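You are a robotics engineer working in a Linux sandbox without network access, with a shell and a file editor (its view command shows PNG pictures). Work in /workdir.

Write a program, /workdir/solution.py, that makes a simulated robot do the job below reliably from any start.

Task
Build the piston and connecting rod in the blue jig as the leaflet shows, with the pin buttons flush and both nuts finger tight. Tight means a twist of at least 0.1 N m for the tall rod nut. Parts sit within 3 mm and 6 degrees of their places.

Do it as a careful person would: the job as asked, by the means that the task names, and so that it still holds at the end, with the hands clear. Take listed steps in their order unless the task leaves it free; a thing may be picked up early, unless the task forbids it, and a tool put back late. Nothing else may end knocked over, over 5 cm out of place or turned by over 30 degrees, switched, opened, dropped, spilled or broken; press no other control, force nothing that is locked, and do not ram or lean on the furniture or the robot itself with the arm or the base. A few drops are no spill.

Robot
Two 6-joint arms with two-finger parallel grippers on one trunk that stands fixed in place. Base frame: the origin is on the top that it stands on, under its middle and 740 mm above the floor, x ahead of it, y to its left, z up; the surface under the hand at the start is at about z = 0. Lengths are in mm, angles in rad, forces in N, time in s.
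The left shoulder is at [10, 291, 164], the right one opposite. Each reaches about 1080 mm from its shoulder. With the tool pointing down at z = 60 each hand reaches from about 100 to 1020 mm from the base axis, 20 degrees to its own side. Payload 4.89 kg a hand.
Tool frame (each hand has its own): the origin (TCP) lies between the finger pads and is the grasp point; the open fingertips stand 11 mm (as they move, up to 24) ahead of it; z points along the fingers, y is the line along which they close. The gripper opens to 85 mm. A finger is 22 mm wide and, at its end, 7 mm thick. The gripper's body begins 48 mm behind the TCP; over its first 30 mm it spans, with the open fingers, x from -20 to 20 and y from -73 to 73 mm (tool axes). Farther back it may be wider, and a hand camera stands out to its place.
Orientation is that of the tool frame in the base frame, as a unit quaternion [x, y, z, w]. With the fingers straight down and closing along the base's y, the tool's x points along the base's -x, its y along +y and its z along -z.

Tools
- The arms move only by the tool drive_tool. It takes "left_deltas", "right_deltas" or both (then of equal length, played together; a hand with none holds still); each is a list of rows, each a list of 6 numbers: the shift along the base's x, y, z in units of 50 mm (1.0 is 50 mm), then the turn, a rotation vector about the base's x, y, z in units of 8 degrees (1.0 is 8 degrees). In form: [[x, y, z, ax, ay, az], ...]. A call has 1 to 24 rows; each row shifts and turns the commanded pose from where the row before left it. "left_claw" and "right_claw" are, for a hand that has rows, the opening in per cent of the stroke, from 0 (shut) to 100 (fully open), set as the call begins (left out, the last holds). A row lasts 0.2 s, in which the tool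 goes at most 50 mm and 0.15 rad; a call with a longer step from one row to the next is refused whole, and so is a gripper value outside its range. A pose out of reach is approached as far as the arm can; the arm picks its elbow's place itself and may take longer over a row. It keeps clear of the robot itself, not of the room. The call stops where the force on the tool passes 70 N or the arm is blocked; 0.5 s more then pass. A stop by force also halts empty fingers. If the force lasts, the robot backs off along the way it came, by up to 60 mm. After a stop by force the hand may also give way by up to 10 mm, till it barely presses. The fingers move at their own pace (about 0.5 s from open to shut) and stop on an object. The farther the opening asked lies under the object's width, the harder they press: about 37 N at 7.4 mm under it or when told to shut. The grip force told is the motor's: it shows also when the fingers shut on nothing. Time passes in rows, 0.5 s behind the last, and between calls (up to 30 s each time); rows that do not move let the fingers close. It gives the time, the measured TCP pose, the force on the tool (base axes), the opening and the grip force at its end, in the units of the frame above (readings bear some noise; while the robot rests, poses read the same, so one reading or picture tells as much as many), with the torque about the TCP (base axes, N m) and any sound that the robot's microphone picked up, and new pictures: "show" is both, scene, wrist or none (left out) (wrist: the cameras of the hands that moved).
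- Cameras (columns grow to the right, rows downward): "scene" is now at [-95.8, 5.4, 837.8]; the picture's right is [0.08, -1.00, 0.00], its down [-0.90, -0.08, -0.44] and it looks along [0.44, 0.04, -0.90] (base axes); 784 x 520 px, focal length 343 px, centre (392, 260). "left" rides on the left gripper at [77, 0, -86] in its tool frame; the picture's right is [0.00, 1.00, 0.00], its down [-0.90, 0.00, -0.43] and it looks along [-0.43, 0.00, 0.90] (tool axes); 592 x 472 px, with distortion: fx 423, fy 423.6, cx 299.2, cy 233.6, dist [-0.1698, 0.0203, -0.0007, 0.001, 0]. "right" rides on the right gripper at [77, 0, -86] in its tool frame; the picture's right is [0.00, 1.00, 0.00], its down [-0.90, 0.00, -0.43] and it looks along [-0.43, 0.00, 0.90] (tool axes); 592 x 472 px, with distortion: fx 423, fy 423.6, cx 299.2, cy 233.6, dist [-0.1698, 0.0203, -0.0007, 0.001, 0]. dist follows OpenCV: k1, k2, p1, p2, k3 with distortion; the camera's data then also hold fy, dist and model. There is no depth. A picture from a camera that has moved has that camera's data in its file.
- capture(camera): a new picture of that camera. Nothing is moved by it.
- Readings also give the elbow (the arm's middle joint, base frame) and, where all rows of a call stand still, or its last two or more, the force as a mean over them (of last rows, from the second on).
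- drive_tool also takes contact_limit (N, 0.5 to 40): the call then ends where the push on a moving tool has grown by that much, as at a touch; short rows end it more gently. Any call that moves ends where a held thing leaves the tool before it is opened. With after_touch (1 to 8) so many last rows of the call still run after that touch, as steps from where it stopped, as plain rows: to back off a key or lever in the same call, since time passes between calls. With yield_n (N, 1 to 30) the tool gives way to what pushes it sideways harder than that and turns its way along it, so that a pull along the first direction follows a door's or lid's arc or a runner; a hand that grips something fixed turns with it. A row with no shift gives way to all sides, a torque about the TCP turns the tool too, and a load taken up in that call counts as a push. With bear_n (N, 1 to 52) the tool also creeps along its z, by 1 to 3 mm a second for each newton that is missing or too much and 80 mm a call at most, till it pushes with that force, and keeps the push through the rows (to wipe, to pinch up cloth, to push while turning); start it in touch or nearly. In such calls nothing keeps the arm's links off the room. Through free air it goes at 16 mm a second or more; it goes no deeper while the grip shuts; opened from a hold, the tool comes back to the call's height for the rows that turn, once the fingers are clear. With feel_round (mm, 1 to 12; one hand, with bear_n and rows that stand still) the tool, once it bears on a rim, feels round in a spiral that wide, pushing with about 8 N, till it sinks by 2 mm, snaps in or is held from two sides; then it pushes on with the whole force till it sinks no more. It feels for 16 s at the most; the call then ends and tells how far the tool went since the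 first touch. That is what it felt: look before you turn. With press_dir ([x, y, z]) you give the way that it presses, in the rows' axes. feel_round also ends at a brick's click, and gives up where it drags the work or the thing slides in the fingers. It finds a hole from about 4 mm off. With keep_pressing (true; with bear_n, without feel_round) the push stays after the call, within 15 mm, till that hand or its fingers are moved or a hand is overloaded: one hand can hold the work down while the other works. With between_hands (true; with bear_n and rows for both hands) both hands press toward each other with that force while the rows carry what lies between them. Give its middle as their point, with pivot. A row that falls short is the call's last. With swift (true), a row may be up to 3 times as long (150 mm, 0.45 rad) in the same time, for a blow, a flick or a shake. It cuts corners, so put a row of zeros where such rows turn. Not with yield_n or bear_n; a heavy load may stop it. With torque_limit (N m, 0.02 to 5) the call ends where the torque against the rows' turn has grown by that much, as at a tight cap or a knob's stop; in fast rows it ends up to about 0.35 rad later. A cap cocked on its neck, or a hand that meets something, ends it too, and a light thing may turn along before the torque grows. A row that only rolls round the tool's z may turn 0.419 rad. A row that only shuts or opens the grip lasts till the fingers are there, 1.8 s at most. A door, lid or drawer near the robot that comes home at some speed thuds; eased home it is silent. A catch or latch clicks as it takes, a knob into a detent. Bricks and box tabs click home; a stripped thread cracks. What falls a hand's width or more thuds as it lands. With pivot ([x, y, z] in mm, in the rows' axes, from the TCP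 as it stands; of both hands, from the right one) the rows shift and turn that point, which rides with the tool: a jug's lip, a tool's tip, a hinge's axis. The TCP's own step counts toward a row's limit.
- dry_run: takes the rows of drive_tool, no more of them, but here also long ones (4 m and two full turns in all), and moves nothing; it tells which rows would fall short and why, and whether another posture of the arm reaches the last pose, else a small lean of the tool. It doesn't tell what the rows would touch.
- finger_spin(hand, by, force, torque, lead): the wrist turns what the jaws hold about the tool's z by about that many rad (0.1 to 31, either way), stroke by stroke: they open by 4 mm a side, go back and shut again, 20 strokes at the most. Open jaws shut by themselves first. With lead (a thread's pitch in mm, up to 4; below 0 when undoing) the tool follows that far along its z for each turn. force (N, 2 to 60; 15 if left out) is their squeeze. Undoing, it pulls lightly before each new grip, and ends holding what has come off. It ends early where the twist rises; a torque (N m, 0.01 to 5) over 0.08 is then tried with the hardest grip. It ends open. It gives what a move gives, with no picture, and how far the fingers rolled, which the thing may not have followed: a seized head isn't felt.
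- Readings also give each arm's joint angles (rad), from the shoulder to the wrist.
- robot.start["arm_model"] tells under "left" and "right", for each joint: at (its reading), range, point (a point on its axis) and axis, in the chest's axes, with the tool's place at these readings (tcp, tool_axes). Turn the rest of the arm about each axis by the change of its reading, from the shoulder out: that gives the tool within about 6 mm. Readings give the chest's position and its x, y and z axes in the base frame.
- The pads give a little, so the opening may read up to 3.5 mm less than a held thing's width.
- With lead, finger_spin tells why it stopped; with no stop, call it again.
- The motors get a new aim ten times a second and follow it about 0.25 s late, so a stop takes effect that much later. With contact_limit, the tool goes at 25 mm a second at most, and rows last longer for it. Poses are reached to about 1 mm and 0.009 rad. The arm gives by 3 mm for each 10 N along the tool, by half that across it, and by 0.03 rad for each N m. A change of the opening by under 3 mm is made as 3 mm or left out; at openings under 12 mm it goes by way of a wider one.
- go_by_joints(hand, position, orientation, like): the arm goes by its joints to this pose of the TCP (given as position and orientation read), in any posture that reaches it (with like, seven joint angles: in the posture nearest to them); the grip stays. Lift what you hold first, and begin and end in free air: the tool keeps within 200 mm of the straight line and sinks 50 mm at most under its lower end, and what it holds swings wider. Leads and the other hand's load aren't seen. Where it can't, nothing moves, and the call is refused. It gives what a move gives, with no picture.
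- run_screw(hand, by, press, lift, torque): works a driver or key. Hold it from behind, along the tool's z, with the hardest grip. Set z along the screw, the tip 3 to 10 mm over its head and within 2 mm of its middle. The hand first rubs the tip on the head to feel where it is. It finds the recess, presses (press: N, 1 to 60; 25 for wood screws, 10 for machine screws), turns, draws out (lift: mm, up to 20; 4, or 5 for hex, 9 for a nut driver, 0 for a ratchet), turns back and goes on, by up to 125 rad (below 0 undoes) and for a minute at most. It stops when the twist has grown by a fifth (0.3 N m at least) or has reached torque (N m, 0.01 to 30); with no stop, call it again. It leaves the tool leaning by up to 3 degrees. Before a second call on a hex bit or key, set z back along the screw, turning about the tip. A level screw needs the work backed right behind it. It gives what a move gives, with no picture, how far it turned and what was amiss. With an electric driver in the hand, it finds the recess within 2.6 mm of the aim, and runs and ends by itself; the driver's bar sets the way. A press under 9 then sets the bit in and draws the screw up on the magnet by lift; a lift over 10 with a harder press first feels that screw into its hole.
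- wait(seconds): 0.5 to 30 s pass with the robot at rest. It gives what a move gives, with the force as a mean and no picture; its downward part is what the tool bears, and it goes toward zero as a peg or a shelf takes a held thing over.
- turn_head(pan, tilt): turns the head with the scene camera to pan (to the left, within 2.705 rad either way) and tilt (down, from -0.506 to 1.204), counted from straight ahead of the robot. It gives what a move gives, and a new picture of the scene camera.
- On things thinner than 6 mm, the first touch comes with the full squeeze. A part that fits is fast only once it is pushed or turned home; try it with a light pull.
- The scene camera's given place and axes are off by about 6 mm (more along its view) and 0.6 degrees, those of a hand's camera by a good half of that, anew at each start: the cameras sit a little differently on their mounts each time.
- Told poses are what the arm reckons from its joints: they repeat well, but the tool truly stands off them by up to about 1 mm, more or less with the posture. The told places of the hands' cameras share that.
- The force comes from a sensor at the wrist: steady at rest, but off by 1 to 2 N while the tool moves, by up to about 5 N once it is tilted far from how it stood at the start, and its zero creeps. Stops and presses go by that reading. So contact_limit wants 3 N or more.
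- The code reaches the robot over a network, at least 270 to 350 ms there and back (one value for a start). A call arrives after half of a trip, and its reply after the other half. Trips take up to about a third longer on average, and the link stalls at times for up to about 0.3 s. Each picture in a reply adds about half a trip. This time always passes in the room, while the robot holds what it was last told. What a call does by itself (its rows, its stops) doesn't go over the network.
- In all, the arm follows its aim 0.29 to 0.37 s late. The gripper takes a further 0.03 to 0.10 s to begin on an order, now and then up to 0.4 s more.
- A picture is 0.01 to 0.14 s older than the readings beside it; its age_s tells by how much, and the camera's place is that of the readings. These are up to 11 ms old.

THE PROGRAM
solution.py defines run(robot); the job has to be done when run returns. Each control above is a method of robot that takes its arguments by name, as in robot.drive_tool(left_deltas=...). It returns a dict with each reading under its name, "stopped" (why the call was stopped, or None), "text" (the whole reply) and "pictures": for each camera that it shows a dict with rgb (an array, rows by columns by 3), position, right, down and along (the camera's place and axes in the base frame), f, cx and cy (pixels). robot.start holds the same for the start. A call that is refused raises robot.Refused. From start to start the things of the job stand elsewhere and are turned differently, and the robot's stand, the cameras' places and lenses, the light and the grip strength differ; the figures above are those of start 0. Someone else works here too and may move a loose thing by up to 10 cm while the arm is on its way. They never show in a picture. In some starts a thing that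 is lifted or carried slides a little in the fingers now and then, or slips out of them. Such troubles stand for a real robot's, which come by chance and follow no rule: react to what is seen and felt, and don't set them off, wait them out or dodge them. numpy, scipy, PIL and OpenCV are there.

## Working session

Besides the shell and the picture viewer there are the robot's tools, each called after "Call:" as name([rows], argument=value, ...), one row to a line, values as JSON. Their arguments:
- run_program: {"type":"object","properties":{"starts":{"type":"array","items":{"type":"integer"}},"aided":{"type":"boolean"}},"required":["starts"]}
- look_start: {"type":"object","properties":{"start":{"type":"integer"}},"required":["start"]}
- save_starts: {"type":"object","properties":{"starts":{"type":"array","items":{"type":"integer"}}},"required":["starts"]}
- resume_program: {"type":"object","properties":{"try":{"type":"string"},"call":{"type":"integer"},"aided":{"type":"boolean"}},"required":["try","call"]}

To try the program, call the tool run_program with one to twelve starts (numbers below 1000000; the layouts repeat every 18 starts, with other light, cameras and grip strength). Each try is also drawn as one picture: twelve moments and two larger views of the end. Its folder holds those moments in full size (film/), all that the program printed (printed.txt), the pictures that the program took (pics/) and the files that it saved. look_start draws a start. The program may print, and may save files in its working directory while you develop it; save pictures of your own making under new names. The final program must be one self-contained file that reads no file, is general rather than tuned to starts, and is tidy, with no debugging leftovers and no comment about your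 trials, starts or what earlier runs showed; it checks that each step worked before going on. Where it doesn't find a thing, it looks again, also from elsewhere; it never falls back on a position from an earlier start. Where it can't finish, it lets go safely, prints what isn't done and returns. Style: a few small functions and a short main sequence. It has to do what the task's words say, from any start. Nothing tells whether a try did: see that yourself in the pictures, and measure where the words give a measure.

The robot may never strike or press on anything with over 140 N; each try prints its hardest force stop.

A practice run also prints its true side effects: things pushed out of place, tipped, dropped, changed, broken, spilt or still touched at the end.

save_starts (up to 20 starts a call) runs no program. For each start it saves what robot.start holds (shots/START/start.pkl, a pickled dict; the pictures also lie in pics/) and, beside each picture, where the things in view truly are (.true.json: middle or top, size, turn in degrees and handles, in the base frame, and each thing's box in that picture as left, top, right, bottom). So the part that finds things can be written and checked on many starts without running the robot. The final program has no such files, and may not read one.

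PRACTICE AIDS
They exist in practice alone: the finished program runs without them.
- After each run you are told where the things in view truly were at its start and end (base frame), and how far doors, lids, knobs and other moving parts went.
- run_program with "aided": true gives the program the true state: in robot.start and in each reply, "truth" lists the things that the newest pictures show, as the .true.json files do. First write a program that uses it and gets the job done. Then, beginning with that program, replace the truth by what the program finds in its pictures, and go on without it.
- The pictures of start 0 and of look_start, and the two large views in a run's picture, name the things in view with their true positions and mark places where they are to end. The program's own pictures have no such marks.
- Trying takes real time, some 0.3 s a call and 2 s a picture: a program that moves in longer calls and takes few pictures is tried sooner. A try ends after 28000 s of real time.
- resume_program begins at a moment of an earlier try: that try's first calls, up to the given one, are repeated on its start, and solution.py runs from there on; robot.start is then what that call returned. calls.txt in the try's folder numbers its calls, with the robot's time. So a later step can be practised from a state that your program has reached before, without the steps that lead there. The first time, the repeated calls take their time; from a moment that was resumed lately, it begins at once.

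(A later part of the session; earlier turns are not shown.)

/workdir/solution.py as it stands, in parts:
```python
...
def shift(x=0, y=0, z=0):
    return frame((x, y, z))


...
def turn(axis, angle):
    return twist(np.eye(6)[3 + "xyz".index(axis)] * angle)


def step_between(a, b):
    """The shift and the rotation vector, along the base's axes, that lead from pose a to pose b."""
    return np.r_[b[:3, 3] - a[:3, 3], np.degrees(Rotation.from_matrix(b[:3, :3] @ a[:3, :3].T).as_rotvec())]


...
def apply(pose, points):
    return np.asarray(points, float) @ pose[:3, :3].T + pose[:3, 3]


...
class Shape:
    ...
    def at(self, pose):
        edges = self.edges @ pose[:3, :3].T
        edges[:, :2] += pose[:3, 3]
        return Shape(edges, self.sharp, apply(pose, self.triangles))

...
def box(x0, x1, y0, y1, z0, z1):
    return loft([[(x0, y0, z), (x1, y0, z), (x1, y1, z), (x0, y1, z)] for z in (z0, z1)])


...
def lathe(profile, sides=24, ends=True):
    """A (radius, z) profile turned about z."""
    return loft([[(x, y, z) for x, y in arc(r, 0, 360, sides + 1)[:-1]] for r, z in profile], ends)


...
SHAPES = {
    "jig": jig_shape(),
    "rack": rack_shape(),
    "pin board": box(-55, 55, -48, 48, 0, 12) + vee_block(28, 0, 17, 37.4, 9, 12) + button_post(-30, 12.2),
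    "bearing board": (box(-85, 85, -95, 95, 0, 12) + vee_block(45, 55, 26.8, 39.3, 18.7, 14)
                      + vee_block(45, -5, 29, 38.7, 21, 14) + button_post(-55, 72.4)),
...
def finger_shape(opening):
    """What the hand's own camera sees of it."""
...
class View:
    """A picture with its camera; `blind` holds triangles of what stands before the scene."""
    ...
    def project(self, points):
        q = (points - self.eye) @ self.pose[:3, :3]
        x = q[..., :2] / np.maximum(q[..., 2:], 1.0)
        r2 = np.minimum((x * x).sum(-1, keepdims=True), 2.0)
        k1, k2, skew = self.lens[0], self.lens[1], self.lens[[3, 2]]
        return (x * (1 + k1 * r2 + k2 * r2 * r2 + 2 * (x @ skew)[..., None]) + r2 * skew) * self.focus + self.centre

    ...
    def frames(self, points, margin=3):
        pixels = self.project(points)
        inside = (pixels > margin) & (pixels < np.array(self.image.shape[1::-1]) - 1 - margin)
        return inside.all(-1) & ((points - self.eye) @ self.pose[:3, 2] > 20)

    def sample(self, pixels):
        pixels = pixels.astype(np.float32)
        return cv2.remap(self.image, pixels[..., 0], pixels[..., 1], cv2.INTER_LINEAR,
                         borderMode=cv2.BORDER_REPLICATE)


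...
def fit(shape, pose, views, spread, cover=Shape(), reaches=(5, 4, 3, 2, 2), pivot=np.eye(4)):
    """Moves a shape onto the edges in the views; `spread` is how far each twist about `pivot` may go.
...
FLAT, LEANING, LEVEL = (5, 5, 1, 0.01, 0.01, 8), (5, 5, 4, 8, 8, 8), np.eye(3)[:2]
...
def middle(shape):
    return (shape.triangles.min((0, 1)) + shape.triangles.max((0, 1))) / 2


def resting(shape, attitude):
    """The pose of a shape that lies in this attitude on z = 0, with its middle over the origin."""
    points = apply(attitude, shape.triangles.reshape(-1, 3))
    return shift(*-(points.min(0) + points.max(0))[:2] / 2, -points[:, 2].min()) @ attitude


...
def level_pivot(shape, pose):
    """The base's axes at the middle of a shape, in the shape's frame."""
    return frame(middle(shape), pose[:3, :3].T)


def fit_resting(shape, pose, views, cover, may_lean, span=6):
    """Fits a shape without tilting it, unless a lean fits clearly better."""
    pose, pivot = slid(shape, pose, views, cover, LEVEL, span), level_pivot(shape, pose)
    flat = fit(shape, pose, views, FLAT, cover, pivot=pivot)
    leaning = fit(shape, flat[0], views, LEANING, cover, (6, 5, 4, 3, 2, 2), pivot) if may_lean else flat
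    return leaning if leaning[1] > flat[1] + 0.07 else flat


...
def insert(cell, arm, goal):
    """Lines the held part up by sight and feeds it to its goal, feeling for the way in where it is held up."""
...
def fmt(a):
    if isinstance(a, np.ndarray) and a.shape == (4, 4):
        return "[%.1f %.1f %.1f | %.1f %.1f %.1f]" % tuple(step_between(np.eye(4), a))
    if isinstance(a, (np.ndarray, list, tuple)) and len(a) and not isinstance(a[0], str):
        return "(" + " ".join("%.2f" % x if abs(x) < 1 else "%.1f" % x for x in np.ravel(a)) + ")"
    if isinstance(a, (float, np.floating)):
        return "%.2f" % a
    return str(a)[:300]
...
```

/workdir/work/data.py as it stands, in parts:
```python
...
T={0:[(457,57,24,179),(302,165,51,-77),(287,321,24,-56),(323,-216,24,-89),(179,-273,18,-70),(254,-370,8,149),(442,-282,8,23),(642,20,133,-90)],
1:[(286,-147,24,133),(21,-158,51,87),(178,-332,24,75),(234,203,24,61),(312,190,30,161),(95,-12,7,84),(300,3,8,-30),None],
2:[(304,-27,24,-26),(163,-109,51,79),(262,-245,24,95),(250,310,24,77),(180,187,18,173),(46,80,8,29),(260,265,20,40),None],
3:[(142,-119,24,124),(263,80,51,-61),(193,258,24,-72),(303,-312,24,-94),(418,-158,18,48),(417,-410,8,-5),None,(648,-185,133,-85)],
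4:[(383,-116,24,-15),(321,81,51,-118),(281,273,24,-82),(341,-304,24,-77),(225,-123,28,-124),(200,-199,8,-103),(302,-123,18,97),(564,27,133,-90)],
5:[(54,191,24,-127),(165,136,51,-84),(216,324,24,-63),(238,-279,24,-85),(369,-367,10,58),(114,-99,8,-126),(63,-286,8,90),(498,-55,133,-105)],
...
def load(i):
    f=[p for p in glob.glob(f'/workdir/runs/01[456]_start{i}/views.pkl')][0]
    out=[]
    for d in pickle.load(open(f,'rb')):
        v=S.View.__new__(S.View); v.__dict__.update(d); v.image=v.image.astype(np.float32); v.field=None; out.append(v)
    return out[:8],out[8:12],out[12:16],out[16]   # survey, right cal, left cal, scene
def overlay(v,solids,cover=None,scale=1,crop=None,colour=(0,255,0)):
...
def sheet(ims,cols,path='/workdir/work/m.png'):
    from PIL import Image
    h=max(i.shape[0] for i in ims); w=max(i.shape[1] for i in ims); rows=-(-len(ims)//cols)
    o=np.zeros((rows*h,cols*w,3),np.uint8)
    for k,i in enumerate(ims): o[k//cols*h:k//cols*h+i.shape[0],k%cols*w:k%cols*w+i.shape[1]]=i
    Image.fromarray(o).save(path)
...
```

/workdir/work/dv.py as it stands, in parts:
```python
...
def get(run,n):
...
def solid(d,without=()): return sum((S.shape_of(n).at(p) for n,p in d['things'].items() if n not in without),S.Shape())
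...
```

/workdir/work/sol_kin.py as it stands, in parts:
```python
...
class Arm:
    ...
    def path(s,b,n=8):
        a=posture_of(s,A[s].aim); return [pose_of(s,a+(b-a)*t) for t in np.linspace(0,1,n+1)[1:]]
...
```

```bash
cd /workdir; cat work/data.py | head -80; ls work | tr '\n' ' '; cat work/fake.py; python3 - <<'E'
import pickle, numpy as np, sys
sys.path.insert(0,'/workdir')
from solution import *
for i in range(18):
    try:
        t=pickle.load(open(f'work/things{i}.pkl','rb'))
        print(i, fmt(t['leaflet']), fmt(t['jig']))
    except Exception as e: print(i,e)
E
```

```text
import pickle,glob,sys,numpy as np
sys.path.insert(0,'/workdir')
import solution as S
# piston, rack, pin board, bearing board, cap, nut, nut, leaflet : (x,y,z,yaw)
T={0:[(457,57,24,179),(302,165,51,-77),(287,321,24,-56),(323,-216,24,-89),(179,-273,18,-70),(254,-370,8,149),(442,-282,8,23),(642,20,133,-90)],
1:[(286,-147,24,133),(21,-158,51,87),(178,-332,24,75),(234,203,24,61),(312,190,30,161),(95,-12,7,84),(300,3,8,-30),None],
2:[(304,-27,24,-26),(163,-109,51,79),(262,-245,24,95),(250,310,24,77),(180,187,18,173),(46,80,8,29),(260,265,20,40),None],
3:[(142,-119,24,124),(263,80,51,-61),(193,258,24,-72),(303,-312,24,-94),(418,-158,18,48),(417,-410,8,-5),None,(648,-185,133,-85)],
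4:[(383,-116,24,-15),(321,81,51,-118),(281,273,24,-82),(341,-304,24,-77),(225,-123,28,-124),(200,-199,8,-103),(302,-123,18,97),(564,27,133,-90)],
5:[(54,191,24,-127),(165,136,51,-84),(216,324,24,-63),(238,-279,24,-85),(369,-367,10,58),(114,-99,8,-126),(63,-286,8,90),(498,-55,133,-105)],
6:[(153,-171,24,-35),(225,116,51,-68),(174,261,24,-63),(312,-286,24,-88),(194,-267,18,43),(428,-286,8,157),(408,-87,8,41),(574,52,133,-99)],
7:[(406,-26,24,-57),(360,136,51,-69),(222,325,24,-64),(371,-262,24,-93),(334,-132,24,-153),(318,-48,18,-35),(165,-33,8,-109),(623,23,133,-97)],
8:[(408,103,24,49),(176,213,51,-112),(382,252,24,-96),(167,-199,24,-81),(144,-53,18,73),(146,-139,20,-32),(379,-169,8,49),(589,89,133,-93)],
9:[(353,-77,24,132),(381,88,51,-125),(294,310,24,-67),(304,-290,24,-93),(402,-415,18,-55),(198,-128,8,94),(160,-321,8,121),(615,71,133,-90)],
10:[(127,129,24,13),(305,127,51,-106),(234,250,24,-93),(328,-251,24,-91),(289,-111,18,58),(198,-208,8,-109),(281,-393,8,-171),(575,97,133,-103)],
11:[(81,-158,24,172),(388,71,51,-99),(199,261,24,-83),(372,-294,24,-85),(321,-46,23,-50),(183,-126,18,-142),(230,-141,8,8),(605,-89,133,-92)],
12:[(458,214,24,92),(294,87,51,-101),(212,248,24,-90),(241,-305,24,-91),(312,-456,18,-32),(139,-64,7,92),(327,-46,8,-133),(550,-61,133,-94)],
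13:[(408,177,24,22),(256,237,51,-96),(304,385,24,-85),(272,-152,24,-93),(257,-287,18,82),(183,154,8,3),(297,153,8,95),(607,33,133,-77)],
14:[(435,-42,24,61),(450,190,51,-83),(236,203,24,-88),(242,-224,24,-67),(273,-357,10,-46),(192,-278,20,19),(417,-192,8,-168),(629,39,133,-87)],
15:[(397,239,24,-176),(307,136,51,-104),(280,305,24,-64),(270,-267,24,-76),(453,-276,18,152),(295,24,18,-170),(185,21,7,-85),(586,50,133,-87)],
16:[(476,-17,24,-153),(335,154,51,-118),(287,327,24,-80),(337,-220,24,-82),(169,-312,18,33),(317,-363,8,-91),(210,-52,18,83),(653,-38,133,-91)],
17:[(435,-16,24,-131),(359,140,51,-97),(206,296,24,-110),(336,-244,24,-80),(474,-318,18,62),(312,-168,20,70),(280,-362,8,-82),(640,12,133,-98)]}
NAMES=['piston','rack','pin board','bearing board','cap','first nut','second nut','leaflet']
def truth(i): return dict(zip(NAMES,T[i%18]))
def load(i):
    f=[p for p in glob.glob(f'/workdir/runs/01[456]_start{i}/views.pkl')][0]
    out=[]
    for d in pickle.load(open(f,'rb')):
        v=S.View.__new__(S.View); v.__dict__.update(d); v.image=v.image.astype(np.float32); v.field=None; out.append(v)
    return out[:8],out[8:12],out[12:16],out[16]   # survey, right cal, left cal, scene
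def overlay(v,solids,cover=None,scale=1,crop=None,colour=(0,255,0)):
    import cv2
    im=cv2.resize(np.clip(v.image,0,255).astype(np.uint8),None,fx=scale,fy=scale,interpolation=cv2.INTER_CUBIC)
    for s in solids:
        p,_=S.outline(v,s,cover or S.Shape(),gap=3/scale*1.5)
        for x,y in (v.project(p)+0.5)*scale-0.5: cv2.circle(im,(int(round(x)),int(round(y))),0,colour,-1)
    if crop is not None:
        c=((v.project(np.array(crop[0],float))+0.5)*scale).astype(int); r=int(crop[1]*scale)
        im=cv2.copyMakeBorder(im,r,r,r,r,cv2.BORDER_CONSTANT); c=np.clip(c,0,np.array(im.shape[1::-1])-2*r-1); im=im[c[1]:c[1]+2*r,c[0]:c[0]+2*r]
    return im
def sheet(ims,cols,path='/workdir/work/m.png'):
    from PIL import Image
    h=max(i.shape[0] for i in ims); w=max(i.shape[1] for i in ims); rows=-(-len(ims)//cols)
    o=np.zeros((rows*h,cols*w,3),np.uint8)
    for k,i in enumerate(ims): o[k//cols*h:k//cols*h+i.shape[0],k%cols*w:k%cols*w+i.shape[1]]=i
    Image.fromarray(o).save(path)
def calibrated(i):
    jl,jr,ml,mr=pickle.load(open('/workdir/work/cal.pkl','rb'))[i]; sv,r,l,sc=load(i)
    jig=S.shift(z=-jl[2,3])@jl
    for v in sv+r+l:
        b=S.shift(*(jig-(jl if v.side=='left' else jr))[:3,3]); v.told=b@v.told; v.tool=b@v.tool; v.pose=v.told@(ml if v.side=='left' else mr)
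    return jig,sv,r,l,sc
FE.pkl a.txt b.txt bear.pkl body.pkl cal.pkl cap.pkl data.py dv.py exp1.py exp10.py exp2.py exp3.py exp4.py exp5.py exp6.py exp7.py exp8.py exp9.py exp_arm.py explore1.py explore2.py explore3.py fake.py fit_body.py fit_body2.py fit_body3.py fit_body4.py geo.py jig.pkl joint.pkl kin.py lib0.py m.png m2.png m_all.py m_jig.py m_joint.py mont.py nut.pkl offline.py pin.pkl pis.pkl rod.pkl scenes0.png scenes1.png sol_kin.py src_v1 t_cal.py t_cal2.py t_cal3.py t_dbg.py t_det.py t_hand.py t_plan.py t_plan2.py t_see.py t_wall.py things0.pkl things1.pkl things10.pkl things11.pkl things12.pkl things13.pkl things14.pkl things15.pkl things16.pkl things17.pkl things2.pkl things3.pkl things4.pkl things5.pkl things6.pkl things7.pkl things8.pkl things9.pkl """kinematic dry run of the planner: fake.py layouts..."""
import sys,pickle,time,os,numpy as np
sys.path.insert(0,'/workdir'); import solution as S
from numpy.linalg import inv
from scipy.spatial.transform import Rotation
class Fake:
    class Refused(Exception): pass
    def __init__(s):
        s.pose={k:S.pose_of(k,(-30,330,600,0,0,0)) for k in S.SIDES}; s.w={k:85 for k in S.SIDES}; s.t=0; s.start=s.read(); s.next_width=0
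    def read(s,stopped=None):
        r=dict(t=s.t,stopped=stopped,text='')
        for k in S.SIDES: r.update({k+'_position':s.pose[k][:3,3].copy(),k+'_orientation':Rotation.from_matrix(s.pose[k][:3,:3]).as_quat(),k+'_width':s.w[k],k+'_force':[0,0,0]})
        return r
    def drive_tool(s,**a):
        for k in S.SIDES:
            rows=a.get(k+'_deltas',[]); assert len(rows)<=24
            for row in rows:
                st=np.array(row)*S.ROW_UNITS
                assert np.linalg.norm(st[:3])<=50.01 and (np.linalg.norm(st[3:])<8.6 or np.linalg.norm(st[3:5])<0.5 and abs(st[5])<24),st
                s.pose[k]=S.stepped(s.pose[k],st); s.t+=0.2
            if k+'_claw' in a: s.w[k]=a[k+'_claw']*.85 or s.next_width
        s.t+=1; return s.read()
    def dry_run(s,**a): return {'every row is in reach':1}
    def finger_spin(s,**a): return s.read('rose to the torque')
LOG=[]
S.note=lambda *a: LOG.append(a); S.watch=S.checkpoint=lambda *a:None
for i in map(int,sys.argv[1:]):
    robot=Fake(); things=pickle.load(open(f'/workdir/work/things{i}.pkl','rb')); LOG.clear()
    if (inv(things['jig'])@things['pin board'])[1,3]>0: things['jig']=things['jig']@S.turn('z',180)
    def survey(cell):
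        for n,p in things.items(): cell.place(n,p)
        return True
    S.survey=survey
    class V: tool=np.eye(4)
    S.Cell.look=lambda s,arm: V
    def confirm(cell,name,view): robot.next_width=[l for l in LOG if l[0]=='take'][-1][-2].width if 0 else S._w
    S.confirm=confirm
    old=getattr(S,'_plans',None) or S.plans; S._plans=old
    def plans(*a):
        for p in old(*a): S._w=p[1].width; yield p
    S.plans=plans
    S.grip_seen=lambda cell,arm,view: arm.grip
    S.sighted=lambda *a: np.eye(4)
    S.inspect=lambda cell,arm,name,goal: cell.place(name,goal.pose)
    S.shows_brass=lambda *a: True
    h=[0]
    def nut_height(*a): h[0]+=1; return 7.5*(h[0]%2)
    S.nut_height=nut_height
    S.find=lambda cell,name,*a: cell.place(name,cell.last_seen[name])
    t=time.process_time(); S.run(robot)
    out=[]
    for l in LOG:
        if l[0]=='take':
            kind=S.kind_of(l[1]); out.append('%s:%s c%d t%s'%(l[1].replace('first ','1').replace('second ','2')[:6],l[2][0],l[5],'/'.join('%.0f'%x for x in l[6])))
        if l[0] in('SETBACK','UNFINISHED'): out.append(str(l[1]))
    print(i,'cpu %.0f sim %.0f'%(time.process_time()-t,robot.t),' '.join(out),flush=True)
0 [642.2 19.1 1.6 | -0.0 0.0 0.0] [271.8 -20.7 0.0 | -0.0 0.0 -0.1]
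1 [-190.3 14.0 1.3 | -0.0 0.0 179.6] [176.0 -29.0 0.0 | 0.0 0.0 -0.0]
2 [-179.4 27.5 1.5 | 0.0 -0.0 -175.3] [178.4 68.9 0.0 | -0.0 0.0 -0.0]
3 [648.7 -185.9 1.1 | -0.0 0.0 4.7] [272.5 -71.3 0.0 | 0.0 0.0 -0.0]
4 [570.6 25.4 0.3 | -0.0 0.0 -1.9] [271.8 -69.0 0.0 | 0.0 0.0 -0.0]
5 [499.2 -55.9 1.4 | 0.0 0.0 -15.1] [173.3 -20.5 0.0 | -0.0 -0.0 -0.0]
6 [574.5 52.6 1.3 | -0.0 0.0 -9.1] [272.3 -19.1 0.0 | -0.0 -0.0 -0.0]
7 [621.8 23.2 1.2 | -0.0 0.0 -7.2] [271.5 -19.3 0.0 | -0.0 -0.0 -0.1]
8 [587.2 88.7 0.8 | -0.0 0.0 -3.5] [220.5 29.9 0.0 | -0.0 -0.0 -0.1]
9 [615.5 69.8 0.3 | -0.0 -0.0 -0.1] [222.6 -20.6 0.0 | 0.0 -0.0 -0.0]
10 [575.4 96.9 0.7 | -0.0 -0.0 -13.3] [272.4 -19.3 0.0 | 0.0 -0.0 -0.0]
11 [604.7 -88.4 1.2 | -0.0 -0.0 -2.2] [221.8 -69.5 0.0 | -0.0 0.0 -0.0]
12 [550.6 -60.1 1.5 | 0.0 -0.0 -3.8] [222.6 -68.7 0.0 | -0.0 -0.0 0.0]
13 [606.9 33.8 0.6 | -0.0 -0.0 12.6] [271.9 80.9 0.0 | -0.0 0.0 -0.0]
14 [627.5 37.6 0.9 | -0.0 -0.0 2.7] [270.9 29.4 0.0 | 0.0 0.0 -0.0]
15 [589.1 46.7 1.3 | -0.0 -0.0 2.5] [274.6 -22.1 0.0 | -0.0 -0.0 179.6]
16 [651.0 -37.5 0.9 | 0.0 -0.0 -0.9] [270.1 -19.7 0.0 | 0.0 -0.0 0.1]
17 [643.9 9.7 0.4 | -0.0 0.0 -8.6] [272.9 -20.4 0.0 | -0.0 -0.0 -0.1]
```

```bash
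cd /workdir; ls shots/0/pics shots/1/pics; python3 - <<'E'
from PIL import Image
import glob
ims=[Image.open(glob.glob(f'shots/{i}/pics/*scene*.png')[0]).convert('RGB') for i in (0,1,2,3,5,12)]
W,H=ims[0].size
o=Image.new('RGB',(2*W,3*H))
for k,im in enumerate(ims): o.paste(im,((k%2)*W,(k//2)*H))
o.save('work/m.png')
E
```

```text
shots/0/pics:
000_left.json
000_left.png
000_left.true.json
000_right.json
000_right.png
000_right.true.json
000_scene.json
000_scene.png
000_scene.true.json

shots/1/pics:
000_left.json
000_left.png
000_left.true.json
000_right.json
000_right.png
000_right.true.json
000_scene.json
000_scene.png
000_scene.true.json
```

View /workdir/work/m.png

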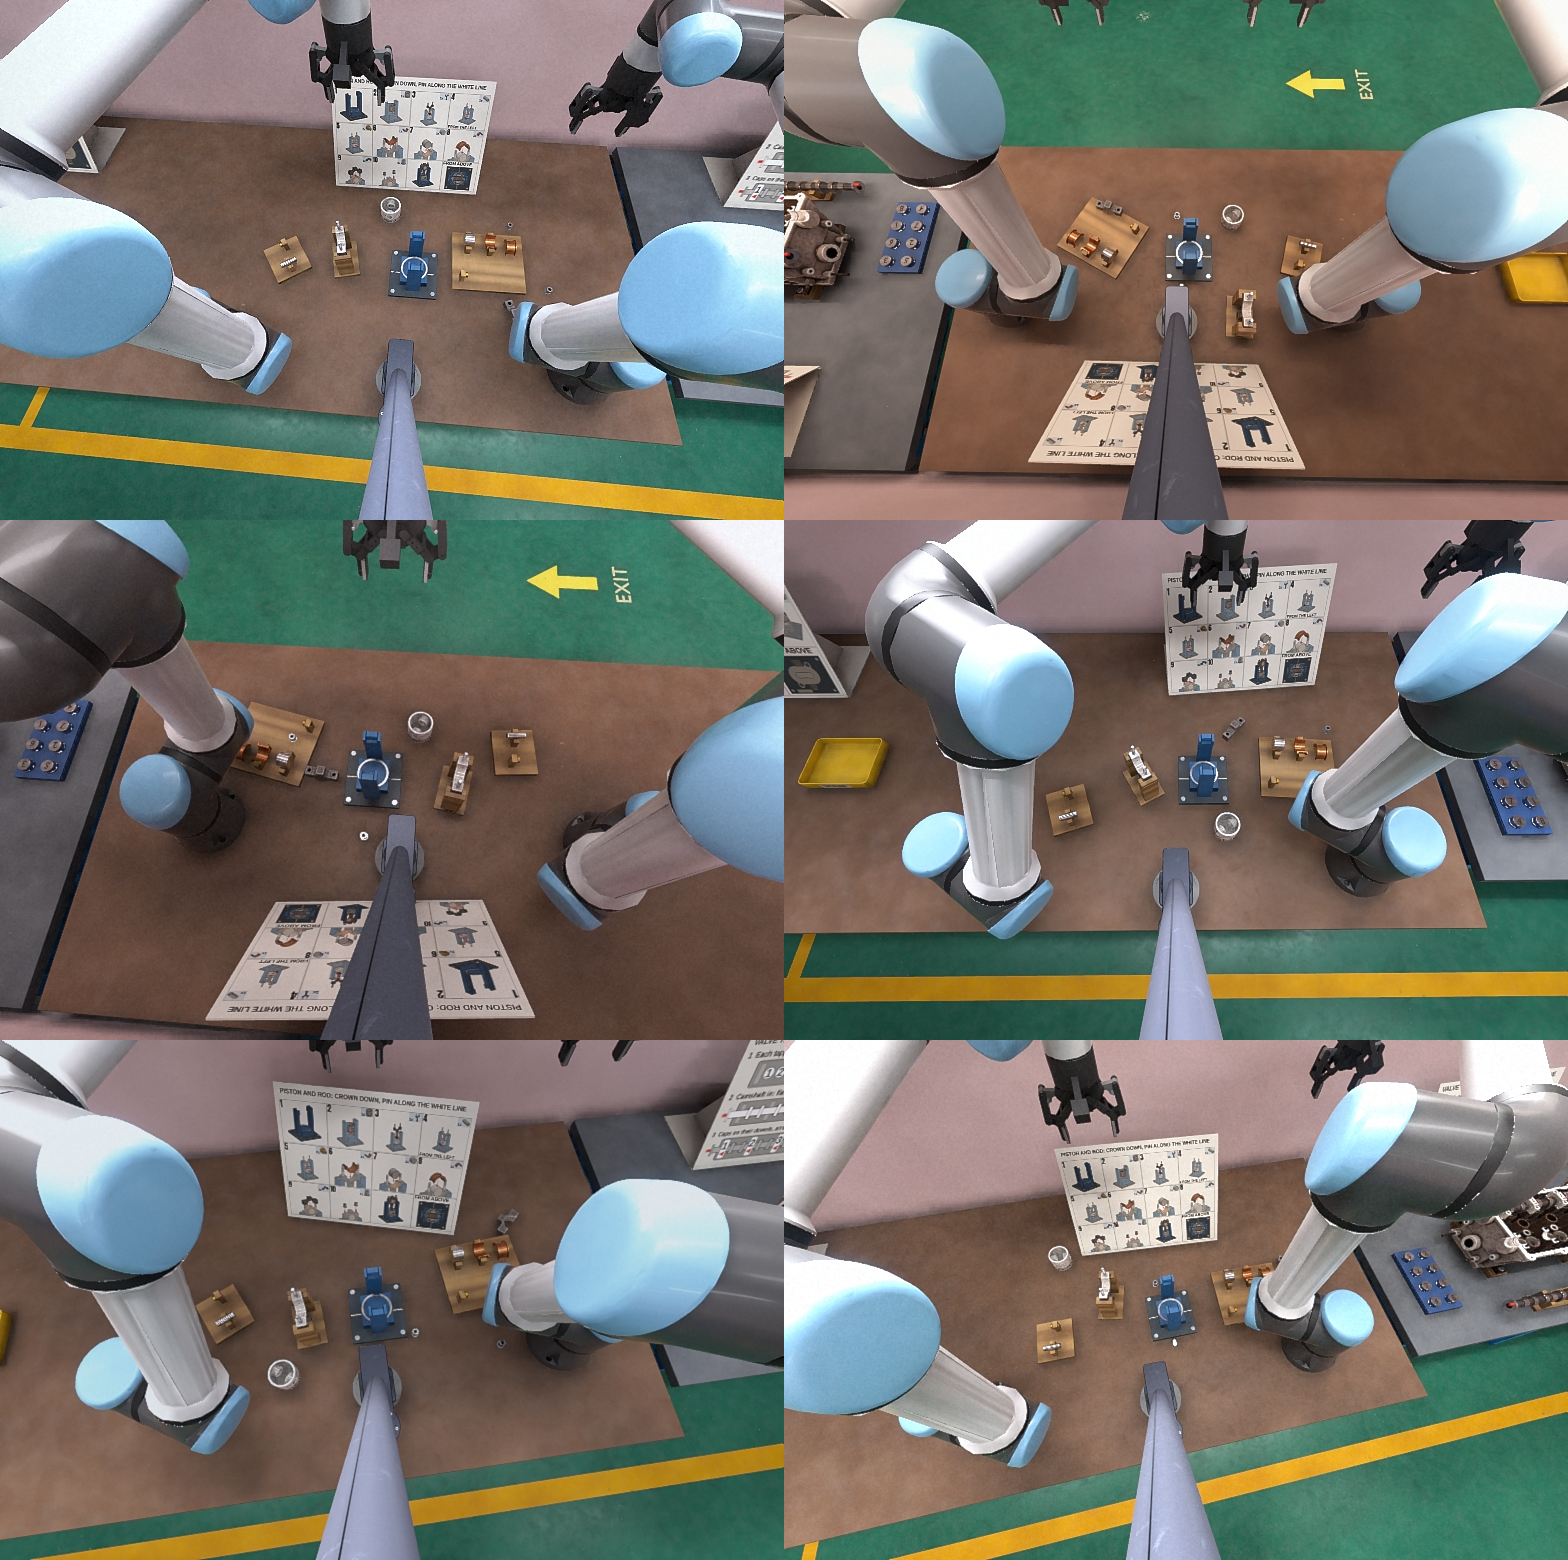

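```bash
cd /workdir; cat > work/t_wall2.py <<'E'
import sys,pickle; sys.path.insert(0,'/workdir')
from solution import *
for i in range(18):
    st=pickle.load(open(f'shots/{i}/start.pkl','rb')); v=View(st['pictures']['scene'])
    L=pickle.load(open(f'work/things{i}.pkl','rb'))['leaflet']
    s=np.sign(L[0,3]); xs=L[0,3]+s*np.arange(60,400,2.)
    pts=np.stack(np.broadcast_arrays(xs[:,None],np.linspace(-700,700,57)[None],0),-1).astype(float)
    c=v.sample(v.project(pts)); ok=v.frames(pts)
    d=np.minimum(norm(c[4:]-c[:-4],axis=2),30)*ok[4:]*ok[:-4]
    sc=d.mean(1); k=sc.argmax()
    pk=[j for j in range(1,len(sc)-1) if sc[j]>=sc[j-1] and sc[j]>sc[j+1] and sc[j]>0.5*sc.max()]
    print(i,round(L[0,3]),'edge',round(xs[k+2]),round(abs(xs[k+2]-L[0,3])),round(sc[k],1),round(np.median(sc),1),[(round(xs[j+2]),round(sc[j])) for j in pk])
E
python3 work/t_wall2.py
```

```text
0 642 edge 778 136 18.8 7.5 [(778, 19), (798, 14), (808, 18), (818, 15), (828, 12), (834, 11), (946, 10), (954, 10), (984, 12), (992, 13), (1016, 13), (1026, 11), (1030, 12)]
1 -190 edge -352 162 26.3 0.0 [(-332, 24), (-342, 23), (-352, 26)]
2 -179 edge -313 134 11.2 0.0 [(-249, 10), (-255, 9), (-261, 9), (-271, 8), (-277, 7), (-287, 6), (-313, 11), (-321, 9), (-331, 8)]
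3 649 edge 761 112 17.4 7.6 [(761, 17), (783, 13), (793, 12), (797, 12), (803, 12), (813, 11), (825, 10), (963, 9), (991, 9), (1023, 10), (1029, 10), (1033, 11)]
4 571 edge 805 234 12.3 7.0 [(639, 7), (647, 8), (655, 7), (659, 7), (667, 7), (711, 7), (731, 10), (739, 9), (749, 8), (793, 12), (805, 12), (825, 11), (831, 10), (837, 10), (899, 7), (907, 6), (927, 12), (949, 12)]
5 499 edge 683 184 15.5 6.4 [(683, 16), (697, 14), (707, 15), (733, 10), (749, 8)]
6 575 edge 789 214 18.4 8.0 [(645, 9), (649, 9), (657, 10), (789, 18), (811, 15), (821, 13), (837, 9), (941, 10), (945, 9)]
7 622 edge 782 160 22.6 6.2 [(782, 23), (802, 19), (806, 19)]
8 587 edge 739 152 17.8 5.6 [(739, 18), (745, 17), (755, 17), (769, 12), (775, 11), (783, 10), (941, 9), (951, 10), (973, 9)]
9 616 edge 748 132 14.6 6.3 [(708, 14), (730, 14), (736, 14), (748, 15), (762, 10), (770, 9), (774, 9), (944, 11), (964, 11), (990, 13)]
10 575 edge 779 204 17.6 6.5 [(645, 9), (651, 9), (767, 13), (779, 18), (795, 14)]
11 605 edge 741 136 18.9 7.3 [(721, 17), (741, 19), (945, 11), (951, 13), (955, 12), (959, 11), (981, 11), (987, 10)]
12 551 edge 735 184 22.5 8.4 [(735, 22), (753, 15), (757, 15), (761, 15), (767, 14), (907, 11), (921, 12)]
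13 607 edge 771 164 21.0 8.3 [(771, 21), (787, 17), (915, 11), (923, 11), (943, 11), (953, 13), (959, 11), (965, 11), (973, 11), (979, 12), (985, 12), (993, 11)]
14 628 edge 778 150 21.4 6.5 [(778, 21), (798, 20), (816, 13), (996, 11)]
15 589 edge 769 180 19.6 8.8 [(735, 11), (739, 11), (769, 20), (793, 13), (925, 10), (941, 12), (949, 11), (973, 13)]
16 651 edge 807 156 16.0 5.7 [(761, 14), (779, 15), (789, 13), (799, 14), (807, 16), (817, 15), (827, 9), (979, 8), (989, 10), (1011, 12), (1017, 12), (1033, 13)]
17 644 edge 784 140 19.4 6.0 [(784, 19), (802, 17), (814, 14), (828, 10), (832, 11)]
```

```bash
cd /workdir; cat work/dv.py; grep -n "view\|lying\|nut\|SETBACK" runs/019_start12/log.txt | cut -c1-200; grep -n "view\|lying\|nut\|SETBACK" runs/019_start15/log.txt | cut -c1-200; ls runs/019_start12/views | tail -3; ls runs/019_start15/views | tail -3
```

```text
"""dv.py run n[,n..] [-s scale] [-r radius] : overlays of saved views; crops round the TCP"""
import sys,glob,pickle,re,numpy as np,cv2
sys.path.insert(0,'/workdir'); sys.path.insert(0,'/workdir/work')
import solution as S
from data import overlay,sheet
from PIL import Image
def get(run,n):
    d=pickle.load(open(f'/workdir/runs/{run}/views/{n:03d}.pkl','rb'))
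    pics=sorted(p for p in glob.glob(f'/workdir/runs/{run}/pics/*.png') if not p.split('/')[-1].startswith('000'))
    v=S.View.__new__(S.View); v.__dict__.update(d['meta']); v.field=None
    v.raw=np.asarray(Image.open(pics[n-1]).convert('RGB')); v.image=cv2.GaussianBlur(v.raw.astype(np.float32),(0,0),0.7)
    other='left' if d['side']=='right' else 'right'
    bars=S.MAST+S.links(d['side'],d['poses'][d['side']])[:3]+S.links(other,d['poses'][other])
    v.blind=sum((S.bar(*l) for l in bars),S.finger_shape(v.opening).at(v.tool)).triangles
    return v,d
def solid(d,without=()): return sum((S.shape_of(n).at(p) for n,p in d['things'].items() if n not in without),S.Shape())
if __name__=='__main__':
    a=sys.argv; opt=lambda k,x: float(a[a.index(k)+1]) if k in a else x
    ims=[]
    for n in map(int,a[2].split(',')):
        v,d=get(a[1],n); sol=solid(d)
        if d['holds']: sol=sol+S.shape_of(d['holds']).at(v.tool@np.linalg.inv(d['grip']))
        r=opt('-r',0)
        im=overlay(v,[] if '-n' in a else [sol],None,opt('-s',1),(S.apply(v.tool,(opt('-x',0),0,opt('-z',25))),r) if r else None)
        ims.append(im[::-1,::-1])
    sheet(ims,int(opt('-c',3)))
29: 101.5 locate first nut [328.1 -44.6 0.0 | 0.0 0.0 12.8] 0.80
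30: 101.5 locate second nut [147.1 -63.9 8.6 | 72.6 -78.9 -68.6] 0.48
33: 144.7 closely second nut [147.5 -63.3 8.6 | 74.3 -76.3 -66.3] 0.54
35: 144.7 lying second nut [147.5 -63.3 8.6 | 74.3 -76.3 -66.3]
37: 159.4 view 220 0 0 (-127.9 -0.18 183.1)
39: 162.6 view 220 90 35 (-110.1 -64.2 183.2)
41: 165.8 view 220 -90 35 (-127.4 -1.8 184.2)
43: 170.3 view 220 60 50 (-148.3 -85.7 143.8)
45: 174.8 view 220 -60 50 (-127.3 -0.99 183.2)
47: 182.7 view 220 120 45 (0.68 -1.9 223.8)
49: 194.2 view 220 -120 45 (-79.2 135.3 158.0)
51: 200.4 view 220 0 35 (-127.7 -0.99 182.9)
53: 215.0 view 170 90 50 (-1.0 1.1 169.3)
55: 218.7 view 170 -90 50 (-0.16 0.54 169.5)
25: 104.2 locate first nut [298.2 22.6 10.0 | 0.0 0.0 38.9] 0.85
26: 104.2 locate second nut [177.3 18.7 8.6 | 72.5 79.0 68.7] 0.46
29: 146.4 closely second nut [194.6 19.7 10.2 | 78.6 -78.6 -58.9] 0.56
31: 146.4 lying second nut [194.6 19.7 10.2 | 78.6 -78.6 -58.9]
33: 155.5 view 220 0 0 (-123.6 -1.2 180.9)
35: 162.1 view 220 90 35 (1.3 0.82 220.0)
37: 171.9 view 220 -90 35 (0.70 122.7 182.1)
39: 179.9 view 220 60 50 (2.0 0.68 220.0)
41: 187.3 view 220 -60 50 (-62.6 106.7 181.2)
43: 195.4 view 220 120 45 (64.6 -36.6 207.5)
45: 202.8 view 220 -120 45 (0.21 153.4 157.2)
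47: 207.9 view 220 0 35 (-122.8 -1.4 181.5)
49: 214.8 view 170 90 50 (1.3 1.3 169.6)
51: 223.1 view 170 -90 50 (-64.4 110.6 110.5)
026.pkl
027.pkl
028.pkl
026.pkl
027.pkl
028.pkl
```

```bash
cd /workdir; cat > work/t_nut.py <<'E'
import sys; sys.path.insert(0,'/workdir/work')
from dv import *
ims=[]
for run in ('019_start12','019_start15'):
    for n in range(17,29):
        v,d=get(run,n)
        t=[t for t in d['truth'] if 'nut' in t['name'] and 'centre' in t and t.get('tilt',0)>30]
        if t: T=t[0]
        if n==19: print(T)
        c=np.array(T['centre']); r=int(16*423/np.linalg.norm(v.eye-c))
        v.image=v.raw.astype(np.float32)
        im=overlay(v,[],None,100/r,(c,r)); ims.append(im[:200,:200])
sheet(ims,6)
E
python3 work/t_nut.py
```

```text
{'name': 'tall rod nut', 'centre': [139.0, -64.0, 7.0], 'size': [17.0, 17.0, 15.0], 'yaw': 92.0, 'tilt': 98, 'foot_top_z': [-5.0, 20.0]}
{'name': 'tall rod nut', 'centre': [185.0, 21.0, 7.0], 'size': [17.0, 17.0, 15.0], 'yaw': -85.0, 'tilt': 98, 'foot_top_z': [-5.0, 20.0]}
```

View /workdir/work/m.png

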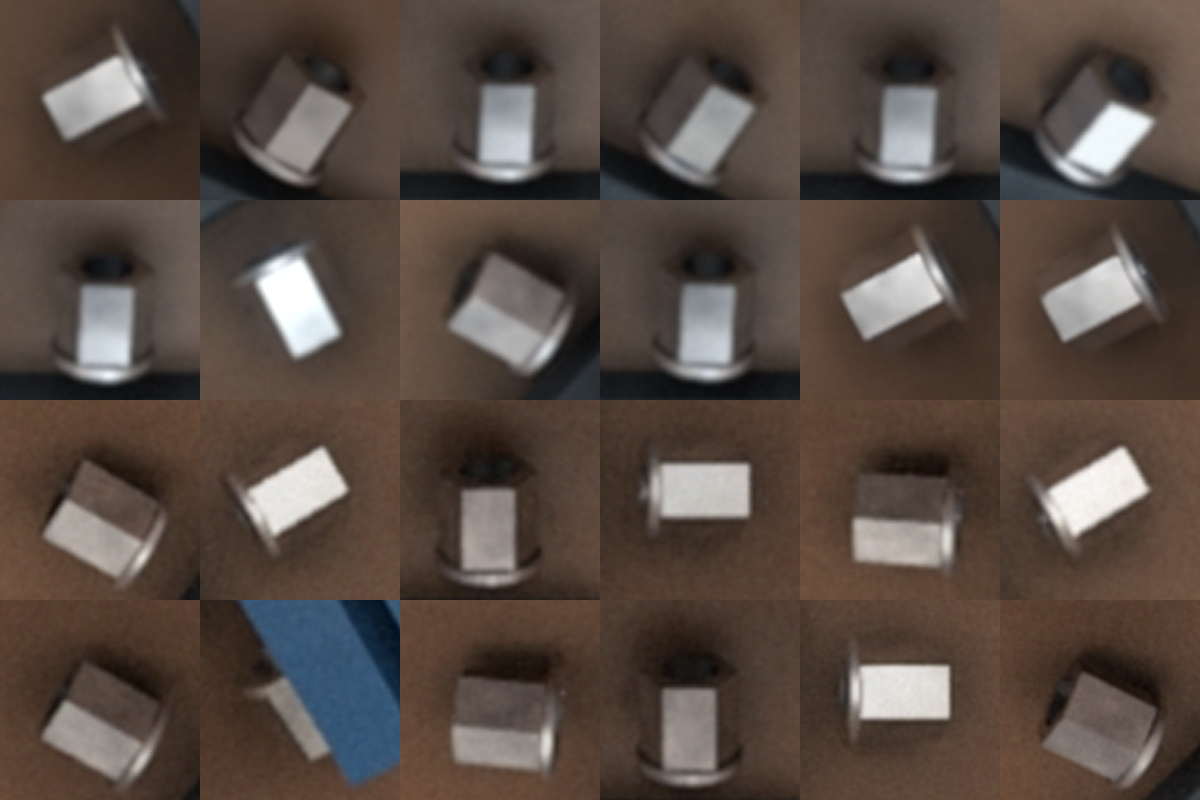

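```bash
cd /workdir; cat > work/t_nut2.py <<'E'
import sys; sys.path.insert(0,'/workdir/work')
from dv import *
from solution import *
ims=[]
sh=SHAPES['nut']
for run,c,yaw in (('019_start12',(139,-64),-90+2),('019_start15',(185,21),-90+5)):
    vs=[get(run,n) for n in range(17,29)]
    cover=solid(vs[-1][1],('first nut','second nut'))
    P=shift(*c)@turn('z',yaw)@resting(sh,turn('x',98))
    allv=[v for v,d in vs]
    best,q=fit(sh,P,allv,FLAT,cover,pivot=level_pivot(sh,P))
    print(fmt(P),fmt(best),q, apply(best,middle(sh)))
    pv=level_pivot(sh,best); F=best@pv@turn('z',180)@inv(pv)
    for v,d in vs:
        a=fit_resting(sh,best,[v],cover,False); b=fit_resting(sh,F,[v],cover,False)
        print(np.round(v.eye-best[:3,3]),'%.2f %.2f'%(a[1],b[1]),fmt(step_between(best,a[0])),fmt(step_between(F,b[0])))
        cc=apply(best,middle(sh)); r=int(16*423/np.linalg.norm(v.eye-cc))
        ims.append(overlay(v,[sh.at(best)],None,100/r,(cc,r))[:200,:200])
sheet(ims,6)
E
python3 work/t_nut2.py
```

```text
[146.5 -63.7 8.6 | 76.2 -73.5 -63.9] [147.3 -63.4 9.9 | 74.0 -76.9 -66.8] 0.6642514 [139.72270567 -63.05651959   8.78027939]
[ -8.   1. 213.] 0.55 0.39 (-0.05 -0.01 -0.03 0.00 -0.00 -0.25) (-1.6 0.13 -0.03 0.00 0.00 -0.30)
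[-113.  -61.  175.] 0.49 0.35 (1.5 -0.08 0.08 0.00 0.00 0.68) (0.60 -0.53 -0.01 0.00 0.00 2.0)
[-136.    0.  181.] 0.63 0.34 (0.05 -0.08 0.01 0.00 0.00 -0.34) (-4.4 0.10 -0.02 0.00 -0.00 0.91)
[-118.  -64.  181.] 0.68 0.43 (0.07 0.13 -0.06 0.00 0.00 -0.84) (-1.0 -0.32 -0.04 -0.00 0.00 3.9)
[-135.   -2.  182.] 0.62 0.32 (0.32 0.23 -0.06 0.00 0.00 0.57) (-2.4 0.51 0.00 0.00 -0.00 -1.0)
[-156.  -85.  141.] 0.72 0.41 (0.29 -0.04 -0.13 0.00 -0.00 -0.36) (1.8 -0.12 0.10 0.00 -0.00 0.25)
[-135.   -1.  181.] 0.66 0.40 (0.34 -0.06 -0.05 0.00 -0.00 0.06) (-0.96 -0.09 -0.00 0.00 0.00 0.78)
[ -7.  -2. 221.] 0.48 0.35 (0.08 -0.06 -0.03 0.00 -0.00 -0.30) (-1.5 -0.30 -0.01 0.00 -0.00 -0.29)
[-87. 136. 156.] 0.58 0.32 (-0.25 -0.05 -0.01 -0.00 -0.00 -0.05) (0.17 -0.54 -0.00 -0.00 -0.00 -2.0)
[-135.   -1.  181.] 0.65 0.32 (-0.10 -0.02 -0.02 0.00 0.00 0.03) (-2.9 0.12 0.04 0.00 -0.00 -0.38)
[ -9.   1. 167.] 0.59 0.39 (-0.02 0.11 -0.03 0.00 -0.00 -0.09) (-0.35 0.14 -0.03 0.00 -0.00 0.06)
[ -8.   1. 167.] 0.54 0.34 (-0.23 -0.05 -0.03 0.00 -0.00 -0.17) (-1.3 0.12 0.01 0.00 -0.00 -0.57)
[192.5 21.7 8.6 | 77.7 -71.2 -61.9] [193.9 19.5 7.8 | 74.9 -75.4 -65.6] 0.41065922 [186.26058238  19.54653433   6.70713546]
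[-70. 105. 178.] 0.54 0.41 (2.4 -1.7 0.08 0.00 0.00 0.75) (0.55 -1.1 0.04 0.00 -0.00 -4.9)
[ -7.   1. 217.] 0.55 0.38 (0.16 0.04 -0.01 0.00 -0.00 0.01) (-1.6 0.02 0.00 -0.00 -0.00 0.83)
[-131.   -1.  181.] 0.67 0.31 (1.6 -0.45 0.04 0.00 0.00 -0.23) (-0.71 -0.80 -0.01 -0.00 0.00 3.1)
[ -6.   1. 221.] 0.51 0.36 (-0.13 -0.14 -0.01 -0.00 -0.00 -0.51) (-1.9 -0.12 0.01 0.00 -0.00 1.0)
[ -6. 123. 183.] 0.63 0.41 (0.01 -2.1 -0.01 -0.00 0.00 0.12) (-0.67 -1.9 0.00 -0.00 -0.00 -0.89)
[ -5.   1. 220.] 0.50 0.38 (0.02 0.23 -0.02 0.00 -0.00 0.41) (-1.6 0.00 0.00 0.00 -0.00 1.4)
[-70. 107. 182.] 0.54 0.36 (2.4 -1.9 0.06 -0.00 -0.00 0.47) (2.8 -1.8 0.03 -0.00 -0.00 -2.0)
[ 58. -37. 208.] 0.36 0.31 (-0.49 0.31 0.03 0.00 0.00 0.56) (-3.6 -0.14 -0.01 0.00 0.00 2.2)
[ -7. 153. 158.] 0.69 0.33 (-0.35 -3.0 0.04 -0.00 0.00 -2.7) (-0.90 -2.6 0.05 0.00 -0.00 -0.26)
[-130.   -2.  182.] 0.66 0.33 (1.6 -0.31 0.04 0.00 0.00 0.18) (-0.87 0.35 0.03 0.00 -0.00 -3.2)
[ -6.   1. 170.] 0.53 0.28 (-0.06 0.40 -0.08 -0.00 -0.00 -0.22) (-1.8 0.34 -0.04 -0.00 -0.00 0.88)
[-71. 110. 111.] 0.68 0.30 (1.3 -2.8 0.26 -0.00 -0.00 1.3) (1.6 -2.9 0.05 0.00 -0.00 -3.6)
```

View /workdir/work/m.png

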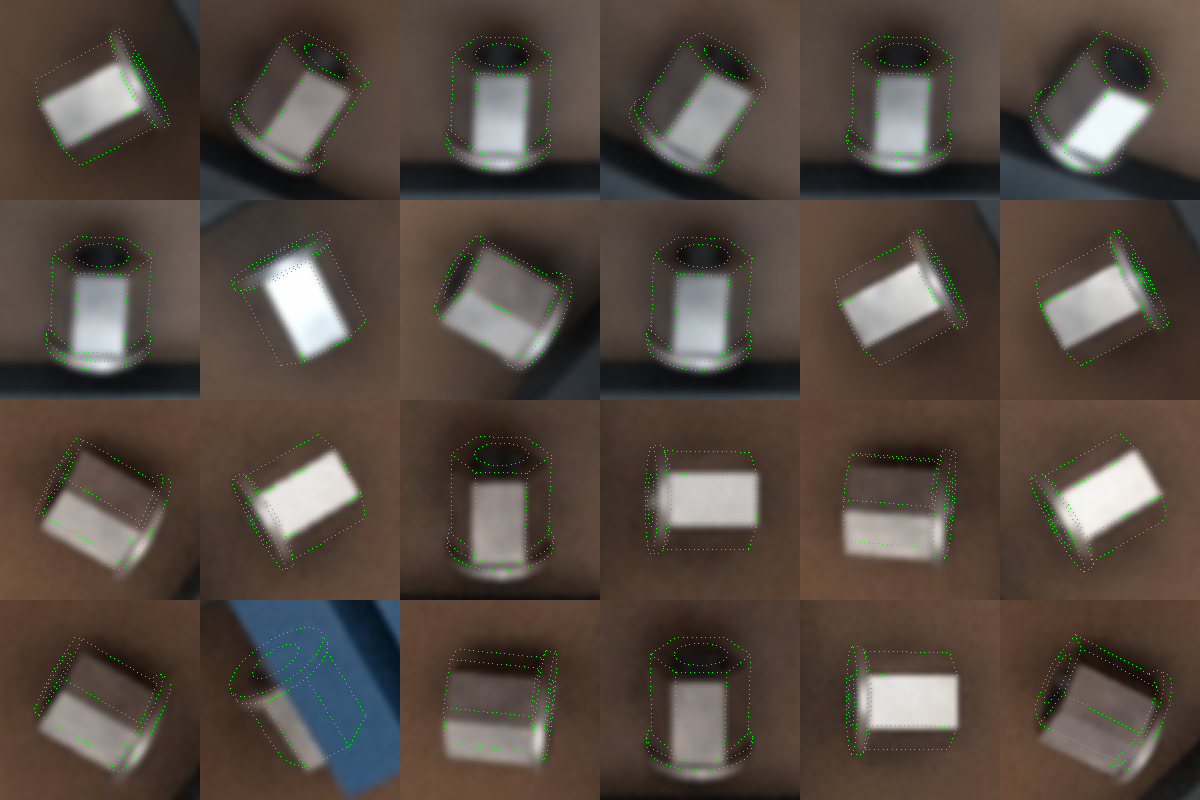

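```bash
cd /workdir; cp -r src work/src_v2
cat > work/t_stand.py <<'E'
import sys; sys.path.insert(0,'/workdir/work')
from dv import *
from solution import *
st=lathe([(50,0),(50,48)])+box(-50,73,-26,26,92,107)
ims=[]
for run,ns in (('019_start1',(2,3,5,7,9,12)),('019_start12',(18,20,22,25))):
  for n in ns:
    v,d=get(run,n); v.blind=finger_shape(v.opening).at(v.tool).triangles
    v.image=np.clip(v.raw.astype(np.float32)*1.6,0,255)
    if v.frames(np.array([50,0,90.]),-20): ims.append(overlay(v,[st],None,2,((30,0,70),120)))
sheet(ims,3)
E
python3 work/t_stand.py
```

```text
(no output)
```

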